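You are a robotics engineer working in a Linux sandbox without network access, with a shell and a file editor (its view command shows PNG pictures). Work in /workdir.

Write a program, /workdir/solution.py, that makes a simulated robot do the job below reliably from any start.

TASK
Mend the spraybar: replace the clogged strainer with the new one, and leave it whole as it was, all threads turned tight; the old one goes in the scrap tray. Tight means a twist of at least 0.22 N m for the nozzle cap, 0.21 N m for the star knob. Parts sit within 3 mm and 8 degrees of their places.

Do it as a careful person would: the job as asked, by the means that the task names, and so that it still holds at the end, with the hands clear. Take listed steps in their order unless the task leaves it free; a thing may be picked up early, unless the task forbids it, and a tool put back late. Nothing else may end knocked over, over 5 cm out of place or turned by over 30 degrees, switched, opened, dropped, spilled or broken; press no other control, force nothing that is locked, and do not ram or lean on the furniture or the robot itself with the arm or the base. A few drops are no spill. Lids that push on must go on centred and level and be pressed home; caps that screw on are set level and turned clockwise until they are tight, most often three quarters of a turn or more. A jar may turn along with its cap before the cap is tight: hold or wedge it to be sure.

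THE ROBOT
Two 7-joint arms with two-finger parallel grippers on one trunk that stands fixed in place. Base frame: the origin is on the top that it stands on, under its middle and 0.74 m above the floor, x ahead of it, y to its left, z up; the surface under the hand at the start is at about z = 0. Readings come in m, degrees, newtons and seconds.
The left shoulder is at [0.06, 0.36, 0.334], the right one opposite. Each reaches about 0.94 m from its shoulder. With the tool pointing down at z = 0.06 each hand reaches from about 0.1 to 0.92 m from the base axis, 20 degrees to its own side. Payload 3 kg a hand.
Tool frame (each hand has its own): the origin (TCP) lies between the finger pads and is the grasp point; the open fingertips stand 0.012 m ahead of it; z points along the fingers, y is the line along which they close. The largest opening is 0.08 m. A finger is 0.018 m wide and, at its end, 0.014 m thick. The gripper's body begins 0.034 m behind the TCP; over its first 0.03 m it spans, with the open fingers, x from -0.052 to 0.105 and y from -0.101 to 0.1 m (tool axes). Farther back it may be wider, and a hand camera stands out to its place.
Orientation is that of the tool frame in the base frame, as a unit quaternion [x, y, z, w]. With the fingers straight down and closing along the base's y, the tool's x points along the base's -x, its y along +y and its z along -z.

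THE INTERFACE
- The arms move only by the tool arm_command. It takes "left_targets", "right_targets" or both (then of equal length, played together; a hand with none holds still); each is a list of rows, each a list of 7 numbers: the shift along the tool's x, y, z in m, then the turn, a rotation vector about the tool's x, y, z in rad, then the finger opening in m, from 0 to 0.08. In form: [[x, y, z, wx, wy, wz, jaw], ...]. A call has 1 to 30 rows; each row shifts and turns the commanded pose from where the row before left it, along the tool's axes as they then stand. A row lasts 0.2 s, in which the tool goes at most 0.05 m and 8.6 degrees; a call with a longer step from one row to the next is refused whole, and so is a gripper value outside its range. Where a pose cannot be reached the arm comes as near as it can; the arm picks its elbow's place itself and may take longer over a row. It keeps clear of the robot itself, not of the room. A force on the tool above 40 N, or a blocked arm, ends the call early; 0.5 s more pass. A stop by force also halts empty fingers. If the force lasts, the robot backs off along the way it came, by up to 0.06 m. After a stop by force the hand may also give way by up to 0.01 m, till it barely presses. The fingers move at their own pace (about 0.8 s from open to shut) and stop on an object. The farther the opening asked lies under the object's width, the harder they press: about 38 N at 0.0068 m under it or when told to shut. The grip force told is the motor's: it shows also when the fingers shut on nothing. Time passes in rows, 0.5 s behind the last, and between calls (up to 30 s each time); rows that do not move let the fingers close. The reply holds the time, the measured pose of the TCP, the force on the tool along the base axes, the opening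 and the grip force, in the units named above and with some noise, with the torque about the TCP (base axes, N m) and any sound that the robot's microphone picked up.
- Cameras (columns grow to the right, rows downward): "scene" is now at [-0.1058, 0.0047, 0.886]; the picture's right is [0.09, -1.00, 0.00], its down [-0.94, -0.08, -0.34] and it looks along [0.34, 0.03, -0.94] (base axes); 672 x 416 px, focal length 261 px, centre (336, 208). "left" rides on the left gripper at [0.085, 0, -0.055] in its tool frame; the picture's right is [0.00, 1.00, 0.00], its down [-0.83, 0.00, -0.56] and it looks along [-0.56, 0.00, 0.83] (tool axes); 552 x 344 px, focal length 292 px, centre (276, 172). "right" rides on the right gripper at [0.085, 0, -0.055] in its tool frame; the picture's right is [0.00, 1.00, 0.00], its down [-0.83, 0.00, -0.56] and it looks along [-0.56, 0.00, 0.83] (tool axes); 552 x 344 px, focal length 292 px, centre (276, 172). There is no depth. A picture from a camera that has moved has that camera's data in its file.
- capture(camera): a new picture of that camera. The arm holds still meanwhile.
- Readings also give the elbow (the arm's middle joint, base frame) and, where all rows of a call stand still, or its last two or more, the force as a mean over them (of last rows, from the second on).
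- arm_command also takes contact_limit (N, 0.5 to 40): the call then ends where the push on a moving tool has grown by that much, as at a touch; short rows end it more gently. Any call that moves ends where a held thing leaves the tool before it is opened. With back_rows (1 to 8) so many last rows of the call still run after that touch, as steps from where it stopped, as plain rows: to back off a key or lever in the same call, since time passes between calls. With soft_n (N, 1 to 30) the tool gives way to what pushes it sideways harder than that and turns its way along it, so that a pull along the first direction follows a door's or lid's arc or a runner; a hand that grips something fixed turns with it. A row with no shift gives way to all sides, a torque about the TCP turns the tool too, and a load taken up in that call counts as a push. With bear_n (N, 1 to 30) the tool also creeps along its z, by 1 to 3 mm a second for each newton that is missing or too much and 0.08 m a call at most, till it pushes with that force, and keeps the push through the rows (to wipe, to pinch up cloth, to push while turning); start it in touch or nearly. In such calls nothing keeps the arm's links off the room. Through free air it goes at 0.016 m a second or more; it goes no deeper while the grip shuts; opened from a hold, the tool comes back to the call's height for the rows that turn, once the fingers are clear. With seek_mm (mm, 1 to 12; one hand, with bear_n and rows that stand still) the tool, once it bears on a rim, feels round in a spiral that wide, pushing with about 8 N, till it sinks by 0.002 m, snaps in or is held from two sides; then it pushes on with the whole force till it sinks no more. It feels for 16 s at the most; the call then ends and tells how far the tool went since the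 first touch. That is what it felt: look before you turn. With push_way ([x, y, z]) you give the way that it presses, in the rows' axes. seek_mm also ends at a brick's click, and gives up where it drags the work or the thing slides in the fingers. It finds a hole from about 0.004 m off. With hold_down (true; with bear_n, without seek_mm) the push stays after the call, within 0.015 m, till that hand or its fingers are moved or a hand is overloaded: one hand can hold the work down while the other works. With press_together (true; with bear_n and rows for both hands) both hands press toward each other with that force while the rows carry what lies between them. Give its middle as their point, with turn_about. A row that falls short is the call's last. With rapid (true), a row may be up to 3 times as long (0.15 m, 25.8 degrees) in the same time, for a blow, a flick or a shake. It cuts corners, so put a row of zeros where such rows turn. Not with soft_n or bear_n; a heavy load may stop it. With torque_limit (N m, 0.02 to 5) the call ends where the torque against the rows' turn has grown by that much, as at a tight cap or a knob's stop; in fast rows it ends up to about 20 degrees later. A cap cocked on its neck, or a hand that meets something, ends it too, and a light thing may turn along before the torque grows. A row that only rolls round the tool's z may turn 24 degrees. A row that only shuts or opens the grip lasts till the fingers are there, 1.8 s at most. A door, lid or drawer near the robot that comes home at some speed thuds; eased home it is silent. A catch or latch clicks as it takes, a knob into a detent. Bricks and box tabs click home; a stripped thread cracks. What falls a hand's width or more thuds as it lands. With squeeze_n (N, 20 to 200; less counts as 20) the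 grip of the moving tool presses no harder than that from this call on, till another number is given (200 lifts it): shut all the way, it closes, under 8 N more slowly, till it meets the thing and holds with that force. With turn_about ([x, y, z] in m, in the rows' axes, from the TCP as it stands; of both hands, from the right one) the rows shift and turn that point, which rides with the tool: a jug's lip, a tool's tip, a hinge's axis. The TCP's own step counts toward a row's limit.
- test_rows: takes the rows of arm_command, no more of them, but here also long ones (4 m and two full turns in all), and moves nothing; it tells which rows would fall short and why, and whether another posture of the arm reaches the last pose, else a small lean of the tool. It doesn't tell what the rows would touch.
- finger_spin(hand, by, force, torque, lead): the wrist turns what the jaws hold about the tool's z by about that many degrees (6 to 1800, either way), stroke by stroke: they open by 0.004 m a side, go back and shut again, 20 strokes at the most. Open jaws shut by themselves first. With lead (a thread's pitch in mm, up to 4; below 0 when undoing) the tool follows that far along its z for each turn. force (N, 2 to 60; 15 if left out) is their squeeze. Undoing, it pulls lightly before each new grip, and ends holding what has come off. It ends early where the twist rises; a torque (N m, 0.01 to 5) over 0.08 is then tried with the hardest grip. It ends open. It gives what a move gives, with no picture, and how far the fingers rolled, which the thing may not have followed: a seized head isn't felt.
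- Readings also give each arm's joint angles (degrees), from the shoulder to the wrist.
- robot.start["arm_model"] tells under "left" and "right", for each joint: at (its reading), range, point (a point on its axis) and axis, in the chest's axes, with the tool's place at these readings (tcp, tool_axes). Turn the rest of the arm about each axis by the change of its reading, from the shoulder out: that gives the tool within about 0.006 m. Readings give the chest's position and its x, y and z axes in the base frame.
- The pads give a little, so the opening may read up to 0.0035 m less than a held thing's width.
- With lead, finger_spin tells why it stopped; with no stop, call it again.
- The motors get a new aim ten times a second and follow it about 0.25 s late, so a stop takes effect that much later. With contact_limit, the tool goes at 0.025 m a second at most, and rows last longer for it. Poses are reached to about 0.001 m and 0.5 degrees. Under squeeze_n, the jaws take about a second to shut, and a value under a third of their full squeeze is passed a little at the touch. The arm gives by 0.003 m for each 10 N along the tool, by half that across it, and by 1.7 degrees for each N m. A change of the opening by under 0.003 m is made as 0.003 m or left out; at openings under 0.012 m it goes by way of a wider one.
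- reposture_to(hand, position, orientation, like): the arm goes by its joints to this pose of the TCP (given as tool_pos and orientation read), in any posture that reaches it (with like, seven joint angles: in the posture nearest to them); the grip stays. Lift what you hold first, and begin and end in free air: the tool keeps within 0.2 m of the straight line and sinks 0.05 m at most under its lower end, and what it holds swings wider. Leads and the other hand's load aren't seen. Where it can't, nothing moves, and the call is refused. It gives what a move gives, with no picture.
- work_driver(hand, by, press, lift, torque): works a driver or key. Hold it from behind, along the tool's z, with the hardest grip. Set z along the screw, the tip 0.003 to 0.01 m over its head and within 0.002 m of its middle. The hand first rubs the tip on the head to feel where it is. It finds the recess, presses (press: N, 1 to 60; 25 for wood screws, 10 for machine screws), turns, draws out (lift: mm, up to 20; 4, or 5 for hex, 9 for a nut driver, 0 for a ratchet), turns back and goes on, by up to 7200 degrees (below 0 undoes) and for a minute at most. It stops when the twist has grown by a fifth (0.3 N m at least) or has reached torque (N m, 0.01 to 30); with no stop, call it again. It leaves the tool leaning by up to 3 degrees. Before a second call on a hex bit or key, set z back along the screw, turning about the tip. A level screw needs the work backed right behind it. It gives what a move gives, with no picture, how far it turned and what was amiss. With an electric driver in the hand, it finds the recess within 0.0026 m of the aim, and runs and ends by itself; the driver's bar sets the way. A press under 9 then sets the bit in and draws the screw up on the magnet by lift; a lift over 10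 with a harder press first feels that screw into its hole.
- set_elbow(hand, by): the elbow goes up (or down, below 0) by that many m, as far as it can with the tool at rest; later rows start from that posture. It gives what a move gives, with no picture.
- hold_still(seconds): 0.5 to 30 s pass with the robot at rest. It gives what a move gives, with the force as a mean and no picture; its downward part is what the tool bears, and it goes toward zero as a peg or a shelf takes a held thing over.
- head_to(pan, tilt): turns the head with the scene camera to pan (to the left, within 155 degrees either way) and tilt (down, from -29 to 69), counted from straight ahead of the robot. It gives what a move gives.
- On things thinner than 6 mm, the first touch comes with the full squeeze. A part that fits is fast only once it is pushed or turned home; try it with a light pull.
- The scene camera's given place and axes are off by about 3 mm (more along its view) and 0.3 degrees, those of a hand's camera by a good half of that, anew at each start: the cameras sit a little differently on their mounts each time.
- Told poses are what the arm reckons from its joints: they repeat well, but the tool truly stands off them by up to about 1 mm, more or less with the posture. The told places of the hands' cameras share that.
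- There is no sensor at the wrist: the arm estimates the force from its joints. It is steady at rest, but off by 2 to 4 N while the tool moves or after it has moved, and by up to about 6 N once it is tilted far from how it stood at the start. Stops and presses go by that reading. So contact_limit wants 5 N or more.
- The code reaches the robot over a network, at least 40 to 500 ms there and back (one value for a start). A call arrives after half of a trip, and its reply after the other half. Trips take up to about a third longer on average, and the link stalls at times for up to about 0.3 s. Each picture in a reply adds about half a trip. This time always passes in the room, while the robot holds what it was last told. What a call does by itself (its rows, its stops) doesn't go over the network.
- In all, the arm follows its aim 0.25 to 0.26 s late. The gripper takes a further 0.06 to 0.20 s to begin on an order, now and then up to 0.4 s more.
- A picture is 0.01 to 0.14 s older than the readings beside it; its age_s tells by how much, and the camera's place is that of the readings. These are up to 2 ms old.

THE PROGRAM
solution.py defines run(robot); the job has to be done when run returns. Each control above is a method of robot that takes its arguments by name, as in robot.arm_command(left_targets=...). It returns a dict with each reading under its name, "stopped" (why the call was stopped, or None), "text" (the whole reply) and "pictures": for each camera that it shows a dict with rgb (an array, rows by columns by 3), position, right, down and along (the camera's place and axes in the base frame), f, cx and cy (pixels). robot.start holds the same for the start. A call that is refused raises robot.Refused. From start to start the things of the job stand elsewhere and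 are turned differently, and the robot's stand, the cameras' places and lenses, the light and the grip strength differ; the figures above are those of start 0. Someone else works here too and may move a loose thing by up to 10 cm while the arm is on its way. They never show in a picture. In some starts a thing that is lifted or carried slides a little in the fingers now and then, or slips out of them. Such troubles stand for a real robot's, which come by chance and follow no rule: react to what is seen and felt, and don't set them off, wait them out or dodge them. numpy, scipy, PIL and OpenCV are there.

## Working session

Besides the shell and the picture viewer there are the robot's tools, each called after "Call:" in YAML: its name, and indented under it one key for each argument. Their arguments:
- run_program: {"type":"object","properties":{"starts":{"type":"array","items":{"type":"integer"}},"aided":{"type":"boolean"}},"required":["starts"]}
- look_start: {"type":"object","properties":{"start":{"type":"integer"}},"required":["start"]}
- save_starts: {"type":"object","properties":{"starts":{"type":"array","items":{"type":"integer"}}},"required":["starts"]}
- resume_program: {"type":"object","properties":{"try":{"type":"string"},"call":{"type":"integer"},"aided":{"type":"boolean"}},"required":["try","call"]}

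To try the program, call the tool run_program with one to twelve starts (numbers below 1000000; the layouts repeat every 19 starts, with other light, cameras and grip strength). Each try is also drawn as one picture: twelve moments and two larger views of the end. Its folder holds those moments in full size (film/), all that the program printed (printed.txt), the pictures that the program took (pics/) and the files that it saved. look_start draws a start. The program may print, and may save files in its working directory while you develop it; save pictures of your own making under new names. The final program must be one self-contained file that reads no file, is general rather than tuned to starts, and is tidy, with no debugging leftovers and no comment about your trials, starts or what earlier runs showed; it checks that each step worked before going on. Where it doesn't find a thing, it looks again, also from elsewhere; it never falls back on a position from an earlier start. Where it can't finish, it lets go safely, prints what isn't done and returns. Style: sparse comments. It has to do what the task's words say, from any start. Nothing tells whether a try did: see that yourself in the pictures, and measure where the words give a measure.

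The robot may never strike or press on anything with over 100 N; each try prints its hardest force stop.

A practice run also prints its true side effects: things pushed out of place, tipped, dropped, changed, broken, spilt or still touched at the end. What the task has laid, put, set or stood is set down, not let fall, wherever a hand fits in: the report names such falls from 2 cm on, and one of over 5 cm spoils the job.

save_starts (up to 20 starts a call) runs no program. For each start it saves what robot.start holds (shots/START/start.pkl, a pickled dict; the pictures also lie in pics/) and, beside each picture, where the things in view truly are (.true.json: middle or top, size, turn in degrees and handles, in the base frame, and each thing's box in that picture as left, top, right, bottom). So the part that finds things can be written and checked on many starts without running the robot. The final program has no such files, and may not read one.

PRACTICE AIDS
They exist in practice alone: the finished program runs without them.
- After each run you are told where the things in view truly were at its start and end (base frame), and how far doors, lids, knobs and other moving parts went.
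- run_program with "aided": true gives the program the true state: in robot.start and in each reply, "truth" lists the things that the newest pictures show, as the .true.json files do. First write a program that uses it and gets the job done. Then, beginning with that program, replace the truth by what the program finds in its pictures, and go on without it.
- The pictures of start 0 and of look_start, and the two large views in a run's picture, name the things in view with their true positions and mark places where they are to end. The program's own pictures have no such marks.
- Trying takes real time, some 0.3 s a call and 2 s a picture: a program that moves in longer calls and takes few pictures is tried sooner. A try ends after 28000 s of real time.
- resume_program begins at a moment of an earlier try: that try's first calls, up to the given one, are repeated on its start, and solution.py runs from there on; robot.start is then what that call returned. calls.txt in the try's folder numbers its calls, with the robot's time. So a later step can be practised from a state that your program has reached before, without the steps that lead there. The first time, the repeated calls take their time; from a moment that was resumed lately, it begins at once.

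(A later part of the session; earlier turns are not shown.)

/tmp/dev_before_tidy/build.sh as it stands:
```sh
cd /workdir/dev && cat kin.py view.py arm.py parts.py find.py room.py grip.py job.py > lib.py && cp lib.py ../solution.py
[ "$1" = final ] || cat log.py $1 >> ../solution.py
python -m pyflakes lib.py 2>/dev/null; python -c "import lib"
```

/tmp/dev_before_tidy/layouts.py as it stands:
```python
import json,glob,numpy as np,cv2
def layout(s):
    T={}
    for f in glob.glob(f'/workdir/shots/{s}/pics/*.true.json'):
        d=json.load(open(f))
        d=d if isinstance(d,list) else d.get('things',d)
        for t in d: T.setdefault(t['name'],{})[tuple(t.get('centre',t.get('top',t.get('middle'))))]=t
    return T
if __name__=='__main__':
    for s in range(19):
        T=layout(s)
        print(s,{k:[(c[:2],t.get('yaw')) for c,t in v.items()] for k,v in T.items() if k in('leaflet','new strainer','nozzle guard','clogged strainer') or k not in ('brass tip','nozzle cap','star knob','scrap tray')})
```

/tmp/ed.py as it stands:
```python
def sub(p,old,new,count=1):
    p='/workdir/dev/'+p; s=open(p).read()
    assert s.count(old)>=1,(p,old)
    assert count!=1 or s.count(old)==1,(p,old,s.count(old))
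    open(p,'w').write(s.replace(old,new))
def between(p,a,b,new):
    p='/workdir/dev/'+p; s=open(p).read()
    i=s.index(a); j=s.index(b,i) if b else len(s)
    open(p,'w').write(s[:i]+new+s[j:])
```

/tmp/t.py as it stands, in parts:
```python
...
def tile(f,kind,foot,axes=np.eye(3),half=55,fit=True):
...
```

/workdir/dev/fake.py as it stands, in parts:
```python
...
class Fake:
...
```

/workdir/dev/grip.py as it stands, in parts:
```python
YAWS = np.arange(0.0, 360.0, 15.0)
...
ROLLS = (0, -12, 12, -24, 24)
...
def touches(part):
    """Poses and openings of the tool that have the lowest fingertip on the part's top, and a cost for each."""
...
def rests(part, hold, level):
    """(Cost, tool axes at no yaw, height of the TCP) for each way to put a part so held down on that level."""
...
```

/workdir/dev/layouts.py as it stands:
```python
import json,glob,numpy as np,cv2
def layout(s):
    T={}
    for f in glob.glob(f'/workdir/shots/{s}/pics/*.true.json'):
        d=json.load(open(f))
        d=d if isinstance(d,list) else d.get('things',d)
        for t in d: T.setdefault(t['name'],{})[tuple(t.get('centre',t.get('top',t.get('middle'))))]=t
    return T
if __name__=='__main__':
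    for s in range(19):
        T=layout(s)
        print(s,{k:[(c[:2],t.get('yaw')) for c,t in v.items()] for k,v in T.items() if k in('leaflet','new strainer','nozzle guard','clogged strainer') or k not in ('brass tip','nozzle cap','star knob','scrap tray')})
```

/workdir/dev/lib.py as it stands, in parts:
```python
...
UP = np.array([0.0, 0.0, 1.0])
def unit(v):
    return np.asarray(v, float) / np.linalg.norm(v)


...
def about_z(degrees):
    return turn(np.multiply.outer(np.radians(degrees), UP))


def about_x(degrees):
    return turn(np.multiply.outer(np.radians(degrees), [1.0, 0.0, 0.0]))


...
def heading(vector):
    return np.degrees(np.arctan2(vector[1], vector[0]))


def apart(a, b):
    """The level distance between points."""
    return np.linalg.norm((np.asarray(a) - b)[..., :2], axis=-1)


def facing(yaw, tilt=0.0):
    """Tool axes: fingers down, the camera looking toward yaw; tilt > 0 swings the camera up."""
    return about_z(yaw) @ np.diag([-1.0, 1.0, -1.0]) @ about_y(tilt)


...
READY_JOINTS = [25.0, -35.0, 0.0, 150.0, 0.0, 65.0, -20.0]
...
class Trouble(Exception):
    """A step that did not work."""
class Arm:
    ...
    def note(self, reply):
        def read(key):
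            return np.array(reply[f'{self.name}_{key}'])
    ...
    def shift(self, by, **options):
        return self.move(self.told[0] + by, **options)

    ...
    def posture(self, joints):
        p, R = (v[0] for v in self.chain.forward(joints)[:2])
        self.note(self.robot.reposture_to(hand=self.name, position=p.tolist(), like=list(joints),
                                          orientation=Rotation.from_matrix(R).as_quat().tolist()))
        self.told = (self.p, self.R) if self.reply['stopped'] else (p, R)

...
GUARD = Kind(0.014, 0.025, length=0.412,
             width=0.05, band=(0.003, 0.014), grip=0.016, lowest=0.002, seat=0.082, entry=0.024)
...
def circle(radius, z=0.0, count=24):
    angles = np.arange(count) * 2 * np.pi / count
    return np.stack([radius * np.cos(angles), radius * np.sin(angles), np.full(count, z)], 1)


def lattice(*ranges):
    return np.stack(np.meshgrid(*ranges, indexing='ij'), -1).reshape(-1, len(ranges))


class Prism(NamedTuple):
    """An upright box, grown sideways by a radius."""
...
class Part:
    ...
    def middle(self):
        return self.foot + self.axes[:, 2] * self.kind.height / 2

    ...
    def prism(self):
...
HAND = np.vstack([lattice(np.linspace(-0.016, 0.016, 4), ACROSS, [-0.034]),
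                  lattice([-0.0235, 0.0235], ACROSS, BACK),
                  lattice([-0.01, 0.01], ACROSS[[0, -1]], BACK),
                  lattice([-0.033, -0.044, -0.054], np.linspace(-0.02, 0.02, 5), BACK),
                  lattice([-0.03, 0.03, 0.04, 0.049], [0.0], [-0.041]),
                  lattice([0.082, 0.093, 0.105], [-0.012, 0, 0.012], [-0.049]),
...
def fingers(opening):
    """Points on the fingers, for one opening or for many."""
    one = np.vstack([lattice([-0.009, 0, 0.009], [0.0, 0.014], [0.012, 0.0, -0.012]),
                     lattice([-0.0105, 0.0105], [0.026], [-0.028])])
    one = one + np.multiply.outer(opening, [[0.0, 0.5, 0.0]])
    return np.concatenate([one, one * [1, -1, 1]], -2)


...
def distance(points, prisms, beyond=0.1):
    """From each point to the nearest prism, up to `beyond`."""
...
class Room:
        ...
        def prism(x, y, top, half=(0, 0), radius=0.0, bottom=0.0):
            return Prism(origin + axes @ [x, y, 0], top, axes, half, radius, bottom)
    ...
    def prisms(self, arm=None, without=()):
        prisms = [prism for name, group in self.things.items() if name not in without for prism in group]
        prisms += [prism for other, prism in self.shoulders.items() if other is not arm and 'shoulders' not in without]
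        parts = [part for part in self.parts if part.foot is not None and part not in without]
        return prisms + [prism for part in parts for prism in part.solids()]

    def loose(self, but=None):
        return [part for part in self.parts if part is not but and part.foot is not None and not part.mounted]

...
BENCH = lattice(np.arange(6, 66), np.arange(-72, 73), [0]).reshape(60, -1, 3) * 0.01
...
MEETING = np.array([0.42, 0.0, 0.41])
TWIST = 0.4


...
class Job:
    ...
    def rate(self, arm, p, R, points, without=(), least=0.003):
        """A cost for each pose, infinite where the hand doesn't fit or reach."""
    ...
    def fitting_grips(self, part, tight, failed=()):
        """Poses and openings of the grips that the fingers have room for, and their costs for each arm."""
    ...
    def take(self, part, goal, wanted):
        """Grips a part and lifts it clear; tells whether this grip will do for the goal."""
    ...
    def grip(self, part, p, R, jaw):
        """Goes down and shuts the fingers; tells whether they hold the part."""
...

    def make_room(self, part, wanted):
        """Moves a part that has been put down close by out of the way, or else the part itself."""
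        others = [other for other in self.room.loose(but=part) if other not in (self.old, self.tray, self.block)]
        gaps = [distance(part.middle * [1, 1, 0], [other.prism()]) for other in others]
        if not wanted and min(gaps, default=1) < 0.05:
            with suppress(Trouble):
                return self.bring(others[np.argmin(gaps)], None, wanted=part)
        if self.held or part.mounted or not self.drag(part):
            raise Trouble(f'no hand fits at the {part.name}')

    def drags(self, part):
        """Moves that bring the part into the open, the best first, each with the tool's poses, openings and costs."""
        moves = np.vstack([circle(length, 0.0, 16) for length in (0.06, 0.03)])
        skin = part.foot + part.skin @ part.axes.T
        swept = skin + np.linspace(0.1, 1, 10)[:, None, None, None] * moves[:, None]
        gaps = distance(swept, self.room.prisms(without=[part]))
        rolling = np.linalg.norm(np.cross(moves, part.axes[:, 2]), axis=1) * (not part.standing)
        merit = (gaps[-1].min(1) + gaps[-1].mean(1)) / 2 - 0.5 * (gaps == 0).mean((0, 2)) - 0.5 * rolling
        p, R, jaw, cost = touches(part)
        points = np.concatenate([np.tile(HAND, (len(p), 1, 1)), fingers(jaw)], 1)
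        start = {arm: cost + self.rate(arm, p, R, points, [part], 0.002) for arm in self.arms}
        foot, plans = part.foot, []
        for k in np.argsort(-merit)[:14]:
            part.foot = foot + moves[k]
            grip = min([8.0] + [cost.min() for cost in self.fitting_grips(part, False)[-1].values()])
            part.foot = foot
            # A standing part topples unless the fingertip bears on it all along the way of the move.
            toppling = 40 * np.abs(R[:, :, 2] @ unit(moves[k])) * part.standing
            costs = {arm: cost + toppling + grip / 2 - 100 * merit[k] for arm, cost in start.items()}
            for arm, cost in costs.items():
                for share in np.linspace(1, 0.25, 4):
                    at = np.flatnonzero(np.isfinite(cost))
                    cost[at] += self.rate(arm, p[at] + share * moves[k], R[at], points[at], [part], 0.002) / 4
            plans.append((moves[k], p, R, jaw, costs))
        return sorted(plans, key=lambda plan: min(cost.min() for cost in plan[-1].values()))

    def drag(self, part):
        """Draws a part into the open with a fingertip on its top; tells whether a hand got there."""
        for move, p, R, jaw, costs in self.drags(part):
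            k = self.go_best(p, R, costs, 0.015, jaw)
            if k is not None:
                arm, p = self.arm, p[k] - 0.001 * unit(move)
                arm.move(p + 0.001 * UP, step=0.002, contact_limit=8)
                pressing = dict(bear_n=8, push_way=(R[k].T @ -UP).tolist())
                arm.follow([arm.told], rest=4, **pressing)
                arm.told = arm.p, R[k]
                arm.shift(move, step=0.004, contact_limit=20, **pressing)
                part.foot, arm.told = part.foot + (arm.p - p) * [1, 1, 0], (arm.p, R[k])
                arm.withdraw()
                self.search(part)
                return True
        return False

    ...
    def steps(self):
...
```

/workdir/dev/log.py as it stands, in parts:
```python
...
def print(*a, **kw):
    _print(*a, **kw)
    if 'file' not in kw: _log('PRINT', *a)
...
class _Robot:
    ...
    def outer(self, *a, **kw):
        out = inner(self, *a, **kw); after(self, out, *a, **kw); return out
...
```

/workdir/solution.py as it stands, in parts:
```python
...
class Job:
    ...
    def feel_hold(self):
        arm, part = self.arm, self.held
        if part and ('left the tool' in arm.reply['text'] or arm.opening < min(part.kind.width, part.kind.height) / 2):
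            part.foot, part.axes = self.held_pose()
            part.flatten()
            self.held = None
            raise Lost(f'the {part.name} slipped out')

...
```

View /tmp/a.png

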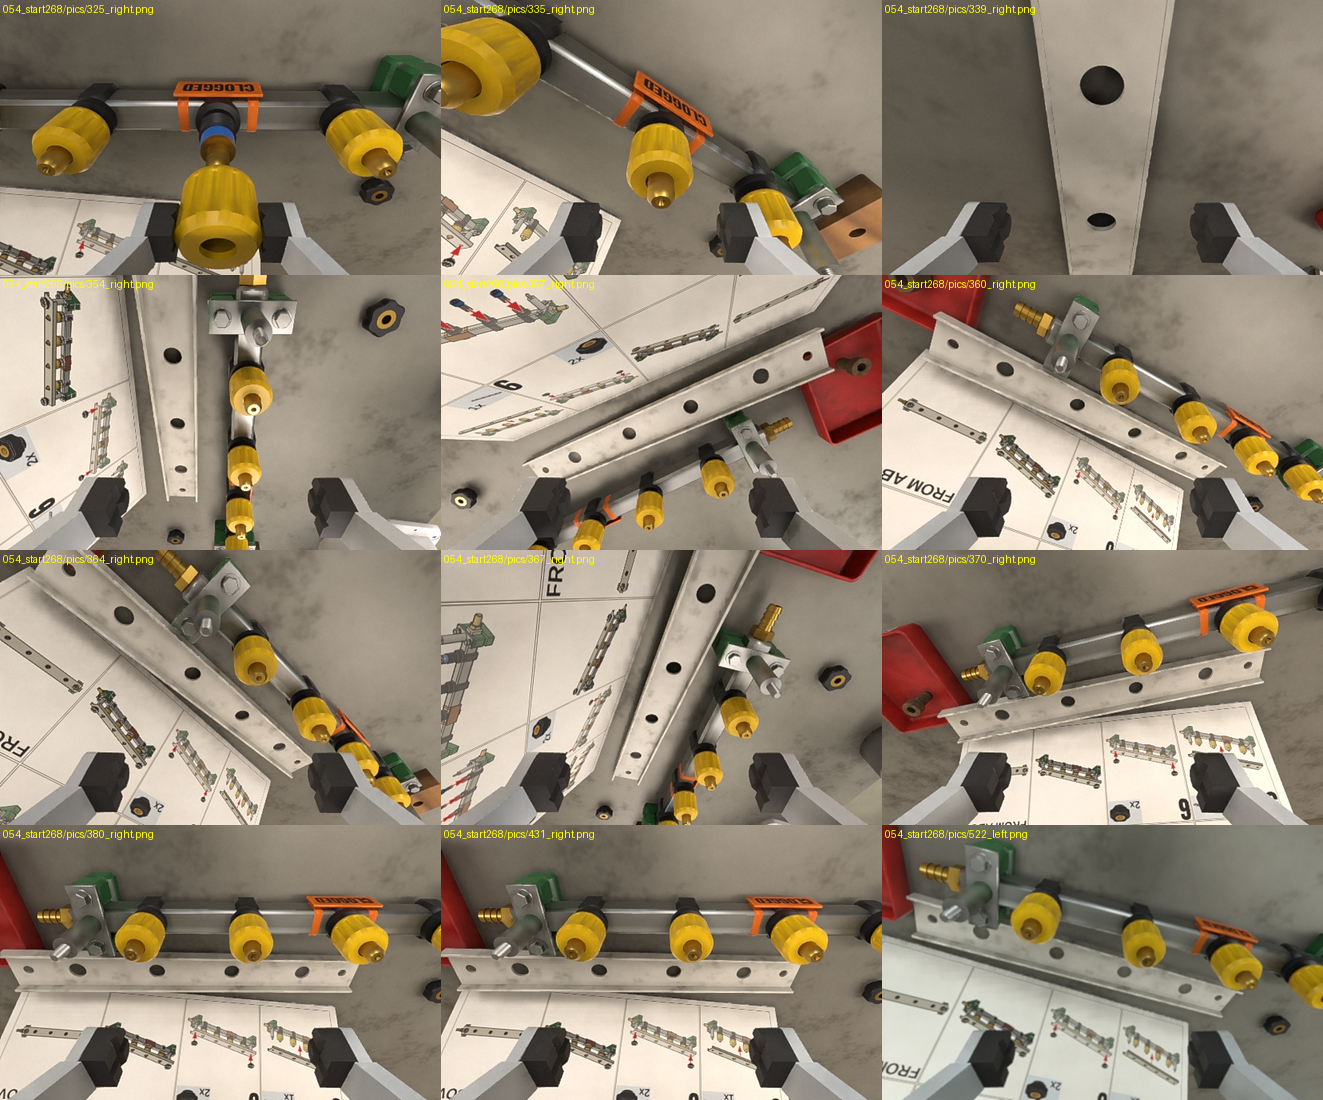

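```bash
cd /workdir; for d in runs/0[2-5]*; do n=$(grep -c "^DROP = {" $d/solution.py 2>/dev/null); r=$(grep -c "^RESUME=(" $d/solution.py 2>/dev/null); echo "${d#runs/} drop=$n res=$r $(tr '\n' '|' < $d/printed.txt 2>/dev/null | sed 's/ slipped out//g; s/the //g' | cut -c1-110)"; done > /tmp/all.txt; echo natural: $(grep -c "drop=0 res=0" /tmp/all.txt); grep "drop=0 res=0 ." /tmp/all.txt | sed 's/drop=0 res=0//'; echo; echo guard drops:; grep "drop=1" /tmp/all.txt | grep guard | sed 's/drop=1//' | cut -c1-130 | tail -50
```

```text
natural: 96
022_start0  Not done: no room for cap|
022_start18  Not done: guard does not go in|
022_start4  tip|Not done: no hand fits at tip|
023_start4  right hand would fall short: row 21, 22, 23, 24, 25, 26, 27, 28, 29, 30 (row 21: arm would meet robot's body; 
024_start4  clogged strainer|tip|Stopped: left knob does not go home. Not done: fit left knob; fit right knob|
024_start5  Stopped: left knob does not come off. Not done: take off left knob; take off guard; take off cap; take out tip
026_start101  guard|
026_start105  Stopped: no hand fits at new strainer. Not done: fit new strainer; fit tip; fit cap; fit guard; fit left knob;
026_start106  Stopped: no room for new strainer. Not done: fit new strainer; fit tip; fit cap; fit guard; fit left knob; fit
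026_start109  guard|
026_start111  clogged strainer|
033_start200  Stopped: no hand fits at new strainer. Not done: fit new strainer; fit tip; fit cap; fit guard; fit left knob;
033_start205  guard|Stopped: no hand fits at guard. Not done: fit guard; fit left knob; fit right knob|
033_start209  left knob|
038_start200  right knob|tip|
038_start216  cap|Stopped: could not bring cap to its place. Not done: fit cap; fit guard; fit left knob; fit right knob|
044_start222  right knob|
044_start223  Stopped: could not bring left knob to its place. Not done: fit left knob; fit right knob|
044_start224  guard|left knob|
044_start227  cap|
044_start230  cap|
044_start232  Stopped: could not bring left knob to its place. Not done: fit left knob; fit right knob|
044_start233  guard|
047_start234  cap|guard|
047_start235  Stopped: no hand fits at new strainer. Not done: fit new strainer; fit tip; fit cap; fit guard; fit left knob;
047_start237  cap|
047_start238  Stopped: could not bring new strainer to its place. Not done: fit new strainer; fit tip; fit cap; fit guard; f
047_start239  clogged strainer|
047_start244  tip|
054_start266  left knob|
054_start267  cap|
054_start268  guard|Stopped: could not grip guard. Not done: fit guard; fit left knob; fit right knob|
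054_start269  cap|

guard drops:
025_start1  res=0 right knob|left knob|guard|cap|tip|clogged strainer|new strainer|tip|tip|Stopped: no room for tip. Not done: f
025_start12  res=0 right knob|left knob|guard|CRASH TypeError("unsupported operand type(s) for -: 'float' and 'NoneType'")|
025_start7  res=0 right knob|left knob|guard|cap|tip|Stopped: no room for tip. Not done: take out tip; put clogged strainer in t
032_start1  res=0 right knob|left knob|guard|cap|tip|clogged strainer|new strainer|tip|cap|guard|Stopped: could not grip guard. 
032_start12  res=0 right knob|left knob|guard|cap|tip|clogged strainer|new strainer|tip|cap|tip|tip|guard|left knob|right knob|
032_start14  res=0 right knob|left knob|guard|cap|tip|clogged strainer|new strainer|tip|tip|guard|left knob|Stopped: could not br
032_start17  res=0 right knob|left knob|guard|cap|tip|clogged strainer|tip|cap|guard|Stopped: no hand fits at guard. Not done: fi
032_start3  res=0 right knob|left knob|guard|cap|tip|clogged strainer|new strainer|cap|Stopped: could not grip tip. Not done: fi
032_start7  res=0 right knob|left knob|guard|cap|tip|clogged strainer|Stopped: no hand fits at left knob. Not done: fit tip; fit
034_start1  res=0 guard|Stopped: guard lies upside down. Not done: take off guard; fit guard; take off guard; fit guard; take of
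034_start12  res=0 guard|guard|guard|guard|guard|guard|guard|guard|
034_start14  res=0 guard|guard|Stopped: guard lies upside down. Not done: take off guard; fit guard; take off guard; fit guard; t
034_start17  res=0 guard|Stopped: guard lies upside down. Not done: take off guard; fit guard; take off guard; fit guard; take of
034_start3  res=0 guard|guard|guard|guard|guard|guard|Stopped: guard does not go home. Not done: fit guard|
034_start4  res=0 guard|guard|guard|guard|guard|guard|guard|Stopped: guard lies upside down. Not done: fit guard|
034_start7  res=0 guard|Stopped: guard was not found. Not done: take off guard; fit guard; take off guard; fit guard; take off g
034_start9  res=0 guard|Stopped: guard lies upside down. Not done: take off guard; fit guard; take off guard; fit guard; take of
035_start17  res=0 guard|Stopped: guard was not found. Not done: take off guard; fit guard|
035_start9  res=0 guard|Stopped: guard was not found. Not done: take off guard; fit guard|
```

```bash
cd /workdir; for d in 026_start101 026_start109 033_start205 044_start224 044_start233 047_start234; do echo "== $d"; grep -a -B4 -A9 "PRINT the guard slipped" runs/$d/log.txt | cut -c1-190; done; cat dev/fake.py
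```

```text
== 026_start101
[125  543] spot left knob True [0.18  0.181 0.   ] err [-0.5  0.4  0. ] lean 0/0
[125  543] == STEP 3 take off the guard
[127  549] hover guard ('r [0.311 0.1   0.131] yaw 90 tilt -0 roll 0', 'jaw 0.062', '', '')
[146  573]    ! go park ['stopped in row 7 (right hand): the held thing left the tool; the commanded pose is now the']
[146  575] PRINT the guard slipped out
[150  579] spot guard True [ 0.486 -0.417  0.   ] err [-0.1 -1.   0. ] lean 0/0
[150  579] == STEP 4 take off the cap
[153  588] spot new strainer True [0.245 0.282 0.   ] err [-0.4  0.   0. ] lean 0/0
[165  601]    spin -1080 z 0.0850 -> 0.0984 ['fingers rolled: -1000.0', 'stopped: it has come off its thread and is still held']
[178  683] hold cap r [0.2  0.08 0.04] yaw -4 tilt -0 roll -0 op 0.0329 dz 2.2 err [-1.  -0.3  0.8] lean 0/1
[186  693] spot cap True [0.2  0.08 0.  ] err [-0.  -0.5  0. ] lean 0/0
[186  693] == STEP 5 take out the tip
[188  696] hover tip ('r [0.311 0.144 0.134] yaw -30 tilt 0 roll 0', 'jaw 0.025', '', '')
[207  713] hold tip r [0.219 0.001 0.036] yaw -0 tilt -0 roll -0 op 0.0122 dz 2.0 err [-0.8  0.4  1.1] lean 0/0
== 026_start109
[335  895] == STEP 10 fit the guard
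[338  907] hover guard ('r [ 0.421 -0.52   0.047] yaw 90 tilt -0 roll 0', 'jaw 0.062', '', '')
[339  907] spot guard True [ 0.42 -0.52  0.  ] err [-0.3  0.4  0. ] lean 0/0
[349  917]    ! go go_best ['stopped in row 6 (right hand): the held thing left the tool; the commanded pose is now the']
[349  919] PRINT the guard slipped out
[353  922] spot guard True [ 0.43  -0.469  0.   ] err [-0.2  0.7  0. ] lean 0/0
[353  922] spot tray True [ 0.207 -0.334  0.   ] err [ 2.9 -0.9  0. ] lean 0/0
[355  925] hover guard ('r [ 0.43  -0.469  0.049] yaw 98 tilt 0 roll 0', 'jaw 0.062', '', '')
[356  925] spot guard True [ 0.43  -0.469  0.   ] err [-0.3  0.6  0. ] lean 0/0
[367  941] hold guard r [0.21  0.    0.136] yaw 90 tilt -0 roll -0 op 0.0496 dz 3.6 err [ 0.6  0.  -0.5] lean 0/0
[374  950] on seat guard True dz 0.0 err [ 0.2  0.5 -0. ] lean 0/0
[374  950] == STEP 11 fit the left knob
[376  954] hover left knob ('r [0.342 0.2   0.049] yaw 150 tilt 0 roll 0', 'jaw 0.043', '', '')
[377  954] spot left knob True [0.34  0.201 0.   ] err [0.4 0.3 0. ] lean 0/0
== 033_start205
[317  963] == STEP 10 fit the guard
[319  968] hover guard ('r [ 0.52  -0.158  0.051] yaw 90 tilt -0 roll 0', 'jaw 0.062', '', '')
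[320  968] spot guard True [ 0.519 -0.159  0.   ] err [0.6 0.2 0. ] lean 0/0
[328  978]    ! move shift ['stopped in row 2 (right hand): the held thing left the tool; the commanded pose is now the']
[330  984] PRINT the guard slipped out
[334  987] on seat guard False
[337  989] spot guard False
[340  994] spot guard False
[343  998] spot guard False
[346 1003] on seat guard False
[349 1009] spot guard False
[352 1014] spot guard True [0.156 0.341 0.   ] err [ 362.8 -500.9    0. ] lean 0/0
[352 1014] hover guard None
[352 1014] DRAG guard False
== 044_start224
[309  951] == STEP 10 fit the guard
[311  956] hover guard ('r [ 0.521 -0.16   0.051] yaw 90 tilt 0 roll -0', 'jaw 0.062', '', '')
[312  956] spot guard True [ 0.521 -0.161  0.   ] err [-0.4  0.7  0. ] lean 0/0
[320  965]    ! follow move ['stopped in row 2 (right hand): the held thing left the tool; the commanded pose is now the']
[320  966] PRINT the guard slipped out
[330  978] gauge 3 [ 0.522 -0.161  0.   ] -> 0.95 [ 0.521 -0.161  0.   ] [ 0.    -0.022  1.   ] err [ 0.7  0.6 -0. ] lean 1/0
[330  978] gauge 3 [ 0.522 -0.161  0.   ] -> 0.65 [ 0.52  -0.161  0.011] [0.004 0.238 0.971] err [  0.7   0.9 -10.8] lean 14/0
[330  978] spot_guard True [ 0.521 -0.161  0.   ] yaw 90.2 err [0.6 0.6 0. ] lean 0/0
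[330  978] spot tray True [ 0.306 -0.185  0.   ] err [3.6 0.4 0. ] lean 0/0
[332  993] hover guard ('r [ 0.522 -0.16   0.052] yaw 90 tilt 0 roll -0', 'jaw 0.062', '', '')
[333  993] spot guard True [ 0.521 -0.161  0.   ] err [0.6 0.6 0. ] lean 0/0
[344 1007] hold guard r [0.31  0.15  0.135] yaw 90 tilt 0 roll 0 op 0.0497 dz 0.4 err [-0.3  0.6  0.2] lean 0/0
[350 1016] lowered guard short by 5.0
[351 1016] hold guard r [0.309 0.149 0.104] yaw 90 tilt 0 roll 0 op 0.0493 dz 5.4 err [ 0.6 -0.5 -0.3] lean 0/0
== 044_start233
[131  739] spot left knob True [0.321 0.301 0.   ] err [-0.4 -0.6  0. ] lean 0/0
[131  739] == STEP 3 take off the guard
[133  744] hover guard ('r [0.21  0.05  0.134] yaw 90 tilt 0 roll 0', 'jaw 0.062', '', '')
[148  761]    ! follow go ['stopped in row 11 (right hand): the held thing left the tool; the commanded pose is now th']
[148  764] PRINT the guard slipped out
[158  776] gauge 3 [ 0.442 -0.359  0.   ] -> 0.95 [ 0.443 -0.359  0.   ] [ 0.    -0.065  0.998] err [-0.1 -0.7 -0. ] lean 4/0
[158  776] gauge 3 [ 0.442 -0.359  0.   ] -> 0.68 [ 0.442 -0.357  0.006] [ 0.022 -0.022  1.   ] err [-0.1 -2.7 -5.6] lean 2/0
[158  776] spot_guard True [ 0.443 -0.359  0.   ] yaw 91.3 err [-0.5 -0.7  0. ] lean 0/0
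[158  776] spot tray True [ 0.205 -0.289  0.   ] err [4.7 3.9 0. ] lean 0/0
[158  776] == STEP 4 take off the cap
[173  804]    spin -1080 z 0.0845 -> 0.0976 ['fingers rolled: -1000.0', 'stopped: it has come off its thread and is still held']
[183  885] hold cap r [0.119 0.12  0.041] yaw 11 tilt 1 roll -0 op 0.0332 dz -0.2 err [ 0.1 -0.7  0.1] lean 0/0
[192  895] spot cap True [0.12  0.121 0.   ] err [ 0.4 -0.8 -0. ] lean 0/0
[192  895] == STEP 5 take out the tip
== 047_start234
[306  932] == STEP 10 fit the guard
[309  943] hover guard ('r [ 0.477 -0.422  0.05 ] yaw 90 tilt -0 roll 0', 'jaw 0.062', '', '')
[310  943] spot guard True [ 0.48 -0.42  0.  ] err [ 1.1 -0.5  0. ] lean 0/0
[320  954]    ! follow go ['stopped in row 4 (right hand): the held thing left the tool; the commanded pose is now the']
[320  956] PRINT the guard slipped out
[331  974] gauge 3 [ 0.478 -0.421  0.   ] -> 0.94 [ 0.478 -0.421  0.   ] [ 0.    -0.022  1.   ] err [ 1.1 -0.5 -0. ] lean 1/0
[331  974] gauge 3 [ 0.478 -0.421  0.   ] -> 0.70 [ 0.476 -0.421  0.01 ] [0.    0.238 0.971] err [  1.4  -0.2 -10.2] lean 14/0
[331  974] spot_guard True [ 0.478 -0.421  0.   ] yaw 90.5 err [ 0.9 -0.5  0. ] lean 0/0
[334  997] hover guard ('r [ 0.478 -0.42   0.051] yaw 90 tilt 0 roll 0', 'jaw 0.062', '', '')
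[335  997] spot guard True [ 0.478 -0.42   0.   ] err [ 1.1 -0.7  0. ] lean 0/0
[347 1018] hold guard r [0.311 0.1   0.132] yaw 90 tilt 0 roll 0 op 0.0494 dz 6.3 err [ 0.3 -0.4  1. ] lean 0/0
[356 1030] on seat guard True dz -1.0 err [0.6 0.2 1. ] lean 0/0
[356 1030] == STEP 11 fit the left knob
[361 1043] hover left knob ('r [0.179 0.159 0.05 ] yaw 31 tilt 0 roll 0', 'jaw 0.043', '', '')
"""Kinematic dry run of the planner on the true layouts."""
import sys,pickle,time; sys.path.insert(0,'/workdir/dev')
from lib import *
import lib
from layouts import layout
np.set_printoptions(precision=3,suppress=True,linewidth=200)
EXTRA={9:(.317,.233),13:(.35,.382),18:(.153,.489)}
LY=0
class Fake:
    class Refused(Exception): pass
    def __init__(s,n):
        s.start=pickle.load(open(f'/workdir/shots/{n}/start.pkl','rb')); s.state=dict(s.start); s.state['text']=''; s.state['stopped']=None
        s.ch={k:Chain(s.start,k) for k in('left','right')}; s.trace=[]; s.rows=s.fails=0; s.gaps=[]
    def put(s,h,p,R,q):
        s.state[h+'_tool_pos']=p; s.state[h+'_orientation']=Rotation.from_matrix(R).as_quat(); s.state[h+'_joint angles']=q
    def arm_command(s,**kw):
        h='left' if 'left_targets' in kw else 'right'; rows=kw[h+'_targets']
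        p=np.array(s.state[h+'_tool_pos']); R=Rotation.from_quat(s.state[h+'_orientation']).as_matrix(); P=[];RR=[]
        for r in rows:
            assert np.linalg.norm(r[:3])<=.05 and np.linalg.norm(r[3:6])<=np.radians(8.6)
            p=p+R@r[:3]; R=R@turn(r[3:6]); P.append(p); RR.append(R); s.trace.append((h,p,s.job.held and s.job.held.name)); s.rows+=1
        q=[np.array(s.state[h+'_joint angles'])]
        for a,b in zip(P,RR):
            x,ok=s.ch[h].inverse(a,b,q[-1],margin=1)
            if not ok[0]: s.fails+=1; x,ok=s.ch[h].inverse(a,b,margin=1)
            q.append(x[0])
        c=s.ch[h]; joints,axes=c.forward(np.array(q))[2:]; forearm=np.linspace(joints[:,3],joints[:,5],8)
        links=np.concatenate([forearm,[joints[:,5]+k*axes[:,5] for k in (-.015,.015)]]); plate=forearm[-4:]-c.side*FOREARM_PLATE[:,None,None]*axes[:,5]
        pr=s.job.room.prisms(None,ROBOT); s.gaps.append([distance(x,pr,.2).min() for x in (links,plate)])
        s.put(h,p,R,q[-1]); jaw=rows[-1][6]
        s.state[h+'_opening']=jaw if jaw>0 else s.width; s.state['text']=''
        return dict(s.state)
    def test_rows(s,**kw): return dict(text='ok')
    def reposture_to(s,hand,position,orientation,like):
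        s.put(hand,np.array(position),Rotation.from_quat(orientation).as_matrix(),np.array(like)); return dict(s.state)
    def finger_spin(s,hand,by,**kw):
        r=dict(s.state); r['fingers rolled']=1080; r['text']='come off torque asked'; s.width=.032
        if by>0: s.state[hand+'_tool_pos']=r[hand+'_tool_pos']=np.array(r[hand+'_tool_pos'])-[0,0,.007]
        if by<0:
            r[hand+'_opening']=.032; r[hand+'_finger_force']=28; s.state[hand+'_tool_pos']=r[hand+'_tool_pos']=np.array(r[hand+'_tool_pos'])+[0,0,.009]
        return r
def pose(arm): return '%s %s y%.0f t%.0f r%.0f q%s'%(arm.name[0],arm.p.round(3),heading([arm.R[1,1],-arm.R[0,1]]),np.degrees(np.arcsin(arm.R[2,0])),np.degrees(np.arcsin(arm.R[2,1])),arm.q.round().astype(int))
class Dry(Job):
    verbose=True
    def survey(s):
        T=s.T; b=np.array(list(T['nozzle guard'])[0])*[1,1,0]; s.set_bar(b,about_z(90)); [k.assign(b+[0,x,0],s.bar_axes) for k,x in zip(s.knobs,STUDS)]
        s.arm=s.arms[1]; s.arm.posture(READY_JOINTS); s.arms[0].posture(PARKED_JOINTS)
        L=list(T['leaflet'].values())[0]; A=about_z(L['yaw']+180); s.room.add_leaflet(np.array(L['centre'])*[1,1,0]+.0965*A[:,1],A)
        s.tray.foot=b+[0,-.335,0]; s.block.foot=b+[-.01,.29,0]
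        for t in T.get('strainer block',{}).values(): s.block.foot=np.array(t['centre'])*[1,1,0]; s.block.axes=about_z(t['yaw']+90)
        c=s.strainer or (list(T['new strainer'])[0] if 'new strainer' in T else EXTRA.get(s.n,(b[0]-.07,b[1]+.2)))
        s.new.foot=np.array([c[0],c[1],0])
        if s.n==11 and not s.strainer: s.new.axes=about_z(LY)@about_y(82); s.new.foot=np.array(c)-.017*s.new.axes[:,2]
        s.bare=np.ones(BENCH.shape[:2],bool)
    def spot(s,*a,**k): return True
    def look_at_hold(s,*a): return False
    def spot_on_seat(s,part,view): part.foot=part.seat; return True
    def calibrate(s,knob): s.arm.mount=np.zeros(6)
    def find_clogged(s): s.view_of(s.bar+[0,0,.05],.3); return .045
    def hover(s,part,*a):
        s.robot.width=part.kind.width; return super().hover(part,*a)
    def grasped(s,part,*a):
        if s.verbose and (s.verbose>1 or part in(s.new,)): print('   take',part.name,pose(s.arm))
        super().grasped(part,*a)
    def let_go(s):
        if s.verbose and (s.verbose>1 or s.held in(s.new,)): print('   put ',s.held.name,pose(s.arm))
        part=s.held; super().let_go()
        if not part.kind.length:
            sl=np.degrees(np.arcsin(min(1,part.axes[2,2]))); sl=min([x for x,_ in part.kind.rests],key=lambda x:abs(x-sl))
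            if sl!=90 or part.axes[2,2]<.9999: part.axes=about_z(heading(part.axes[:,2]))@about_y(90-sl)
    def lower(s,*a): return max(0,super().lower(*a))
Arm.look=lambda s:True
lib.find_level=lambda v,p,f,m=0:(f,0)
def dry(n,verbose=1,strainer=None):
    r=Fake(n); j=Dry(r); r.job=j; j.robot=r; j.T=layout(24 if n==5 else n); j.n=n; j.verbose=verbose; j.strainer=strainer; t=time.time()
    print('layout',n)
    try:
        for name,f in j.steps(): f()
    except Trouble as e: print('   TROUBLE',e)
    z={}
    for h,p,w in r.trace:
        if w: z[w]=max(z.get(w,0),p[2])
    print('   rows',r.rows,'cpu %.0f'%(time.time()-t),'ikfails',r.fails,'gaps',np.min(r.gaps,0),'top',{k[:5]:round(float(v),2) for k,v in z.items()})
    return r,j
if __name__=='__main__':
    for n in sys.argv[2:]: dry(int(n),int(sys.argv[1]))
```

```bash
cd /workdir; cat /tmp/ed.py; cat > /tmp/e1.py <<'EOF'
exec(open('/tmp/ed.py').read())
between('/workdir/dev/grip.py', 'def touches(part):', 'def rests(part, hold, level):', '''def touches(part):
    """Poses and openings of the tool that have the lowest fingertip on the part's top, and a cost for each."""
    if part.kind is GUARD:
        web = lattice([0, -0.09, 0.09, -0.163, 0.163], [0], [0.002 if part.overturned else GUARD.height])
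        spots, yaws, jaws = part.foot + web @ part.axes.T, heading(part.axes[:, 0]) + YAWS, [0.0]
    else:
        spots, yaws, jaws = np.r_[part.middle[:2], part.prism().top][None], np.arange(0, 360, 5), (0, 0.025, 0.05, 0.08)
    yaw, tilt, roll, jaw, side, spot = lattice(yaws, (0, -12, 12, -24, 24, 40), ROLLS, jaws, (-1, 1), range(len(spots))).T
    R, points = facing(yaw, tilt) @ about_x(roll), fingers(jaw)
    heights = (points * R[:, None, 2]).sum(2)
    lowest = (heights < heights.min(1, keepdims=True) + 0.0005) & (points[..., 1] * side[:, None] >= 0)
    touch = (points * lowest[..., None]).sum(1) / lowest.sum(1, keepdims=True).clip(1)
    p = spots[spot.astype(int)] - (R @ touch[..., None])[..., 0]
    cost = np.abs(tilt) / 30 + np.abs(roll) / 15 + 5 * part.standing * (tilt * roll != 0)
    return tuple(column[lowest.any(1)] for column in (p, R, jaw, cost))


''')
EOF
python /tmp/e1.py; grep -n "def touches" -A20 dev/grip.py | head -40
```

```text
def sub(p,old,new,count=1):
    p='/workdir/dev/'+p; s=open(p).read()
    assert s.count(old)>=1,(p,old)
    assert count!=1 or s.count(old)==1,(p,old,s.count(old))
    open(p,'w').write(s.replace(old,new))
def between(p,a,b,new):
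    p='/workdir/dev/'+p; s=open(p).read()
    i=s.index(a); j=s.index(b,i) if b else len(s)
    open(p,'w').write(s[:i]+new+s[j:])
77:def touches(part):
78-    """Poses and openings of the tool that have the lowest fingertip on the part's top, and a cost for each."""
79-    options = lattice(np.arange(0, 360, 5), (0, -12, 12, -24, 24, 40), ROLLS, (0, 0.025, 0.05, 0.08), (-1, 1))
80-    yaw, tilt, roll, jaw, side = options.T
81-    R, points = facing(yaw, tilt) @ about_x(roll), fingers(jaw)
82-    heights = (points * R[:, None, 2]).sum(2)
83-    lowest = (heights < heights.min(1, keepdims=True) + 0.0005) & (points[..., 1] * side[:, None] >= 0)
84-    good = lowest.any(1)
85-    touch = (points * lowest[..., None]).sum(1)[good] / lowest[good].sum(1, keepdims=True)
86-    p = np.r_[part.middle[:2], part.prism().top] - (R[good] @ touch[..., None])[..., 0]
87-    return p, R[good], jaw[good], (np.abs(tilt) / 30 + np.abs(roll) / 15 + 5 * part.standing * (tilt * roll != 0))[good]
88-
89-
90-def rests(part, hold, level):
91-    """(Cost, tool axes at no yaw, height of the TCP) for each way to put a part so held down on that level."""
92-    axes = LEANING @ hold.axes
93-    slopes = np.degrees(np.arcsin(axes[:, 2, 2].clip(-1, 1)))
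94-    z = level + part.rise(axes) - LEANING[:, 2] @ hold.foot
95-    gap = np.maximum(0, np.maximum(level + TIPS_BELOW, 0.005 + HAND_BELOW) - z)
96-    for slope, leeway in part.kind.rests[:None if level <= TRAY_FLOOR else 1]:
97-        miss = np.abs(slopes - slope) / leewayTraceback (most recent call last):
  File "/tmp/e1.py", line 2, in <module>
    between('/workdir/dev/grip.py', 'def touches(part):', 'def rests(part, hold, level):', '''def touches(part):
    ~~~~~~~^^^^^^^^^^^^^^^^^^^^^^^^^^^^^^^^^^^^^^^^^^^^^^^^^^^^^^^^^^^^^^^^^^^^^^^^^^^^^^^^^^^^^^^^^^^^^^^^^^^^^
        """Poses and openings of the tool that have the lowest fingertip on the part's top, and a cost for each."""
        ^^^^^^^^^^^^^^^^^^^^^^^^^^^^^^^^^^^^^^^^^^^^^^^^^^^^^^^^^^^^^^^^^^^^^^^^^^^^^^^^^^^^^^^^^^^^^^^^^^^^^^^^^^^
    ...<14 lines>...
    
    
    ''')
    ^^^^
  File "<string>", line 7, in between
FileNotFoundError: [Errno 2] No such file or directory: '/workdir/dev//workdir/dev/grip.py'
```

```bash
cd /workdir; export OMP_NUM_THREADS=1; sed -i "s#/workdir/dev/grip.py#grip.py#" /tmp/e1.py; python /tmp/e1.py; cat > /tmp/e2.py <<'EOF'
exec(open('/tmp/ed.py').read())
between('job.py', '    def make_room(self, part, wanted):', '    def drag(self, part):', '''    def make_room(self, part, wanted):
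        """Moves a part that has been put down close by out of the way, or else the part itself."""
        lane = (part.middle + np.outer(np.linspace(-1.2, 1.2, 40) * part.kind.length, part.axes[:, 0])) * [1, 1, 0]
        others = [other for other in self.room.loose(but=part) if other not in (self.old, self.tray, self.block)]
        gaps = [distance(lane, [other.prism()]).min() for other in others]
        if not wanted and min(gaps, default=1) < 0.05:
            self.bare &= apart(BENCH[:, :, None], lane).min(2) > 0.07
            with suppress(Trouble):
                return self.bring(others[np.argmin(gaps)], None, wanted=part)
        if self.held or part.mounted or not self.drag(part):
            raise Trouble(f'no hand fits at the {part.name}')

    def ways_out(self, part):
        """(Cost, move) for the moves that best bring the part into the open, where it can be gripped."""
        long = part.kind is GUARD
        moves = SLIDES @ about_z(heading(part.axes[:, 0])).T if long else NUDGES
        shape = part.skin * [1, 0.7, 1] + 0.007 * UP if long else part.skin
        swept = part.foot + shape @ part.axes.T + np.linspace(0.1, 1, 10)[:, None, None, None] * moves[:, None]
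        gaps = distance(swept, self.room.prisms(without=[part]))
        rolling = np.linalg.norm(np.cross(moves, part.axes[:, 2]), axis=1) * (not part.standing)
        cost = 50 * ((gaps == 0).mean((0, 2)) + rolling - gaps[-1].min(1) - gaps[-1].mean(1))
        if long:
            cost += np.where((gaps == 0).any((0, 2)), np.inf, 10 * np.linalg.norm(moves, axis=1))
        foot, options = part.foot, []
        for k in np.argsort(cost)[:np.isfinite(cost).sum() if long else 14]:
            part.foot = foot + moves[k]
            grip = min([40.0 if long else 8.0] + [cost.min() for cost in self.fitting_grips(part, long)[-1].values()])
            options.append((cost[k] + grip / 2, moves[k]))
        part.foot = foot
        return sorted(options, key=lambda option: option[0])[:14]

    def drags(self, part):
        """Moves that bring the part into the open, the best first, each with the tool's poses, openings and costs."""
        p, R, jaw, cost = touches(part)
        points = np.concatenate([np.tile(HAND, (len(p), 1, 1)), fingers(jaw)], 1)
        start = {arm: cost + self.rate(arm, p, R, points, [part], 0.002) for arm in self.arms}
        plans = []
        for base, move in self.ways_out(part):
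            # A standing part topples unless the fingertip bears on it all along the way of the move.
            toppling = 40 * np.abs(R[:, :, 2] @ unit(move)) * (part.standing and not part.kind.length)
            costs = {arm: cost + toppling + base for arm, cost in start.items()}
            shares = np.linspace(1, 0, max(4, int(np.linalg.norm(move) / 0.025)), endpoint=False)
            for arm, cost in costs.items():
                for share in shares:
                    at = np.flatnonzero(np.isfinite(cost))
                    cost[at] += self.rate(arm, p[at] + share * move, R[at], points[at], [part], 0.002) / len(shares)
            plans.append((move, p, R, jaw, costs))
        return sorted(plans, key=lambda plan: min(cost.min() for cost in plan[-1].values()))

''')
sub('job.py', "arm.shift(move, step=0.004, contact_limit=20, **pressing)", "arm.shift(move, step=max(0.004, np.linalg.norm(move) / 29), contact_limit=20, **pressing)")
sub('job.py', "TWIST = 0.4\n", """NUDGES = np.vstack([circle(length, 0.0, 16) for length in (0.06, 0.03)])
SLIDES = lattice(np.linspace(-0.3, 0.3, 13), (0.0, -0.02, 0.02, -0.05, 0.05, -0.09, 0.09), [0.0])
SLIDES = SLIDES[np.linalg.norm(SLIDES, axis=1) > 0.01]
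TWIST = 0.4
""")
EOF
python /tmp/e2.py; sh dev/build.sh; awk 'length>120 {print FILENAME": "FNR}' dev/lib.py
cat > /tmp/g1.py <<'EOF'
import sys; sys.path.insert(0,'/workdir/dev')
from fake import *
class G(Dry):
    def search(s,part): pass
    def drag(s,part):
        f=part.foot; t=time.time(); ok=super().drag(part); s.note.append('drag%s %s %.0fs'%('' if ok else ' FAIL',((part.foot-f)@s.bar_axes)[:2].round(2),time.time()-t)); return ok
    def bring(s,part,goal,wanted=None):
        if wanted: s.note.append('clear '+part.name)
        return super().bring(part,goal,wanted)
rng=np.random.default_rng(int(sys.argv[1]))
for n in map(int,sys.argv[3:]):
    r=Fake(n); j=G(r); r.job=j; j.robot=r; j.T=layout(24 if n==5 else n); j.n=n; j.verbose=0; j.strainer=None; j.note=[]
    for name,f in j.steps()[:3]: f()
    j.new.foot=None; K=[(k.foot,k.axes) for k in j.knobs]; bare=j.bare.copy()
    print('layout',n,'leaflet',((j.room.things['leaflet'][0].middle-j.bar)@j.bar_axes)[:2].round(2),'knobs',[((k.foot-j.bar)@j.bar_axes)[:2].round(2) for k in j.knobs])
    g=j.guard; g.mounted=False
    for i in range(int(sys.argv[2])):
        for k,(f,a) in zip(j.knobs,K): k.foot,k.axes=f,a
        j.bare=bare.copy(); j.held=None
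        while True:
            at=np.array([rng.uniform(-.12,.12),rng.choice([-1,1])*rng.uniform(.045,.09),0]); yaw=rng.uniform(-10,10)
            g.foot=j.bar+j.bar_axes@at; g.axes=j.bar_axes@about_z(yaw); g.overturned=bool(rng.random()<.5)
            if distance(g.foot+(g.skin+.003*UP)@g.axes.T,j.room.prisms(without=[g,'left','right'])).min()>0 and distance(g.foot+g.skin@g.axes.T,[Prism(a.chain.shoulder,.1,radius=.08) for a in j.arms]).min()>0: break
        j.note=[]; t=time.time()
        try: j.take(g,'seat',None); res='ok'
        except Trouble as e: res='TROUBLE '+str(e)
        print('  ',at[:2].round(2),'%3.0f'%yaw,res,j.note,'%.0fs'%(time.time()-t),flush=True)
        j.held=None; j.arm.jaw=.08; j.arm.posture(READY_JOINTS)
EOF
cd dev; (timeout 550 python /tmp/g1.py 1 5 0 1 2 3 4 5 > /tmp/g1a.txt 2>&1 &) ; timeout 550 python /tmp/g1.py 2 5 10 11 12 13 14 15 > /tmp/g1b.txt 2>&1; sleep 5; cat /tmp/g1a.txt /tmp/g1b.txt
```

```text
dev/lib.py: 1004
layout 0 leaflet [ 0.01 -0.25] knobs [array([-0.26, -0.13]), array([ 0.32, -0.13])]
   [-0.02  0.08]  -2 ok [] 0s
   [-0.07  0.08]  -4 ok [] 0s
   [ 0.12 -0.09]   4 ok [] 0s
   [-0.05  0.09]   0 ok [] 0s
   [ 0.03 -0.08]   2 ok ['clear right knob', 'clear left knob', 'drag [-0.3  -0.03] 11s'] 14s
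layout 1 leaflet [ 0.04 -0.22] knobs [array([-0.22,  0.13]), array([0.08, 0.11])]
   [ 0.06 -0.08]  -7 ok ['drag [ 0.3  -0.04] 5s'] 5s
   [-0.03  0.06]  -2 ok ['clear left knob', 'clear right knob', 'drag [-0.05  0.09] 8s'] 11s
   [0.11 0.07]   9 ok ['clear left knob'] 2s
   [ 0.11 -0.08]  -9 ok ['drag [ 0.25 -0.04] 8s'] 8s
   [ 0.11 -0.07]  -9 ok ['drag [ 0.3  -0.05] 8s'] 8s
layout 10 leaflet [ 0.06 -0.32] knobs [array([-0.18,  0.12]), array([ 0.22, -0.12])]
   [-0.06 -0.08]  -8 ok [] 0s
   [-0.03 -0.06]   0 ok ['clear left knob', 'drag [ 0.25 -0.05] 15s'] 16s
   [ 0.04 -0.08]   3 ok [] 0s
   [-0.09 -0.08]  -8 ok [] 0s
   [-0.   -0.07]   0 ok [] 0s
layout 11 leaflet [ 0.01 -0.18] knobs [array([-0.18,  0.12]), array([0.06, 0.14])]
   [-0.07  0.08]   1 ok [] 0s
   [-0.06  0.06]  -5 ok ['clear right knob', 'drag [0.   0.02] 3s'] 5s
   [-0.09  0.06]  -3 TROUBLE no hand fits at the guard ['clear right knob', 'drag FAIL [0. 0.] 1s'] 3s
   [-0.07  0.08]   6 ok [] 0s
   [-0.04  0.07]  -2 ok [] 0s
layout 12 leaflet [-0.07 -0.28] knobs [array([-0.21, -0.13]), array([ 0.21, -0.13])]
   [-0.03  0.08]  -3 ok [] 0s
   [ 0.07 -0.09]   7 ok ['clear right knob', 'clear left knob', 'drag [-0.3  -0.03] 13s'] 15s
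   [ 0.1  -0.09]   5 ok [] 0s
   [0.01 0.08]   2 ok [] 0s
   [-0.05 -0.08]  -6 ok [] 0s
layout 13 leaflet [ 0.02 -0.31] knobs [array([-0.21,  0.13]), array([0.07, 0.11])]
   [0.05 0.07]   7 ok ['clear left knob'] 1s
   [-0.05 -0.09]  -1 ok [] 0s
   [ 0.06 -0.09]   4 ok [] 0s
   [-0.1  -0.08]   7 ok [] 0s
   [-0.12 -0.09]   5 ok [] 0s
layout 14 leaflet [ 0.04 -0.32] knobs [array([-0.22, -0.13]), array([ 0.18, -0.13])]
   [-0.06 -0.07]  -2 ok [] 0s
   [-0.05  0.08]   1 ok [] 0s
   [-0.05 -0.08]  -2 ok [] 0s
   [0.04 0.08]  -1 ok [] 0s
   [-0.    0.08]   2 ok [] 0s
layout 15 leaflet [-0.02 -0.36] knobs [array([-0.19, -0.13]), array([0.07, 0.11])]
   [ 0.   -0.08]  -5 ok [] 0s
   [-0.1   0.08]  -4 ok [] 0s
   [ 0.05 -0.07]   3 ok [] 0s
   [-0.08  0.08]  -5 ok [] 0s
   [-0.05 -0.07]   5 ok [] 0s
```

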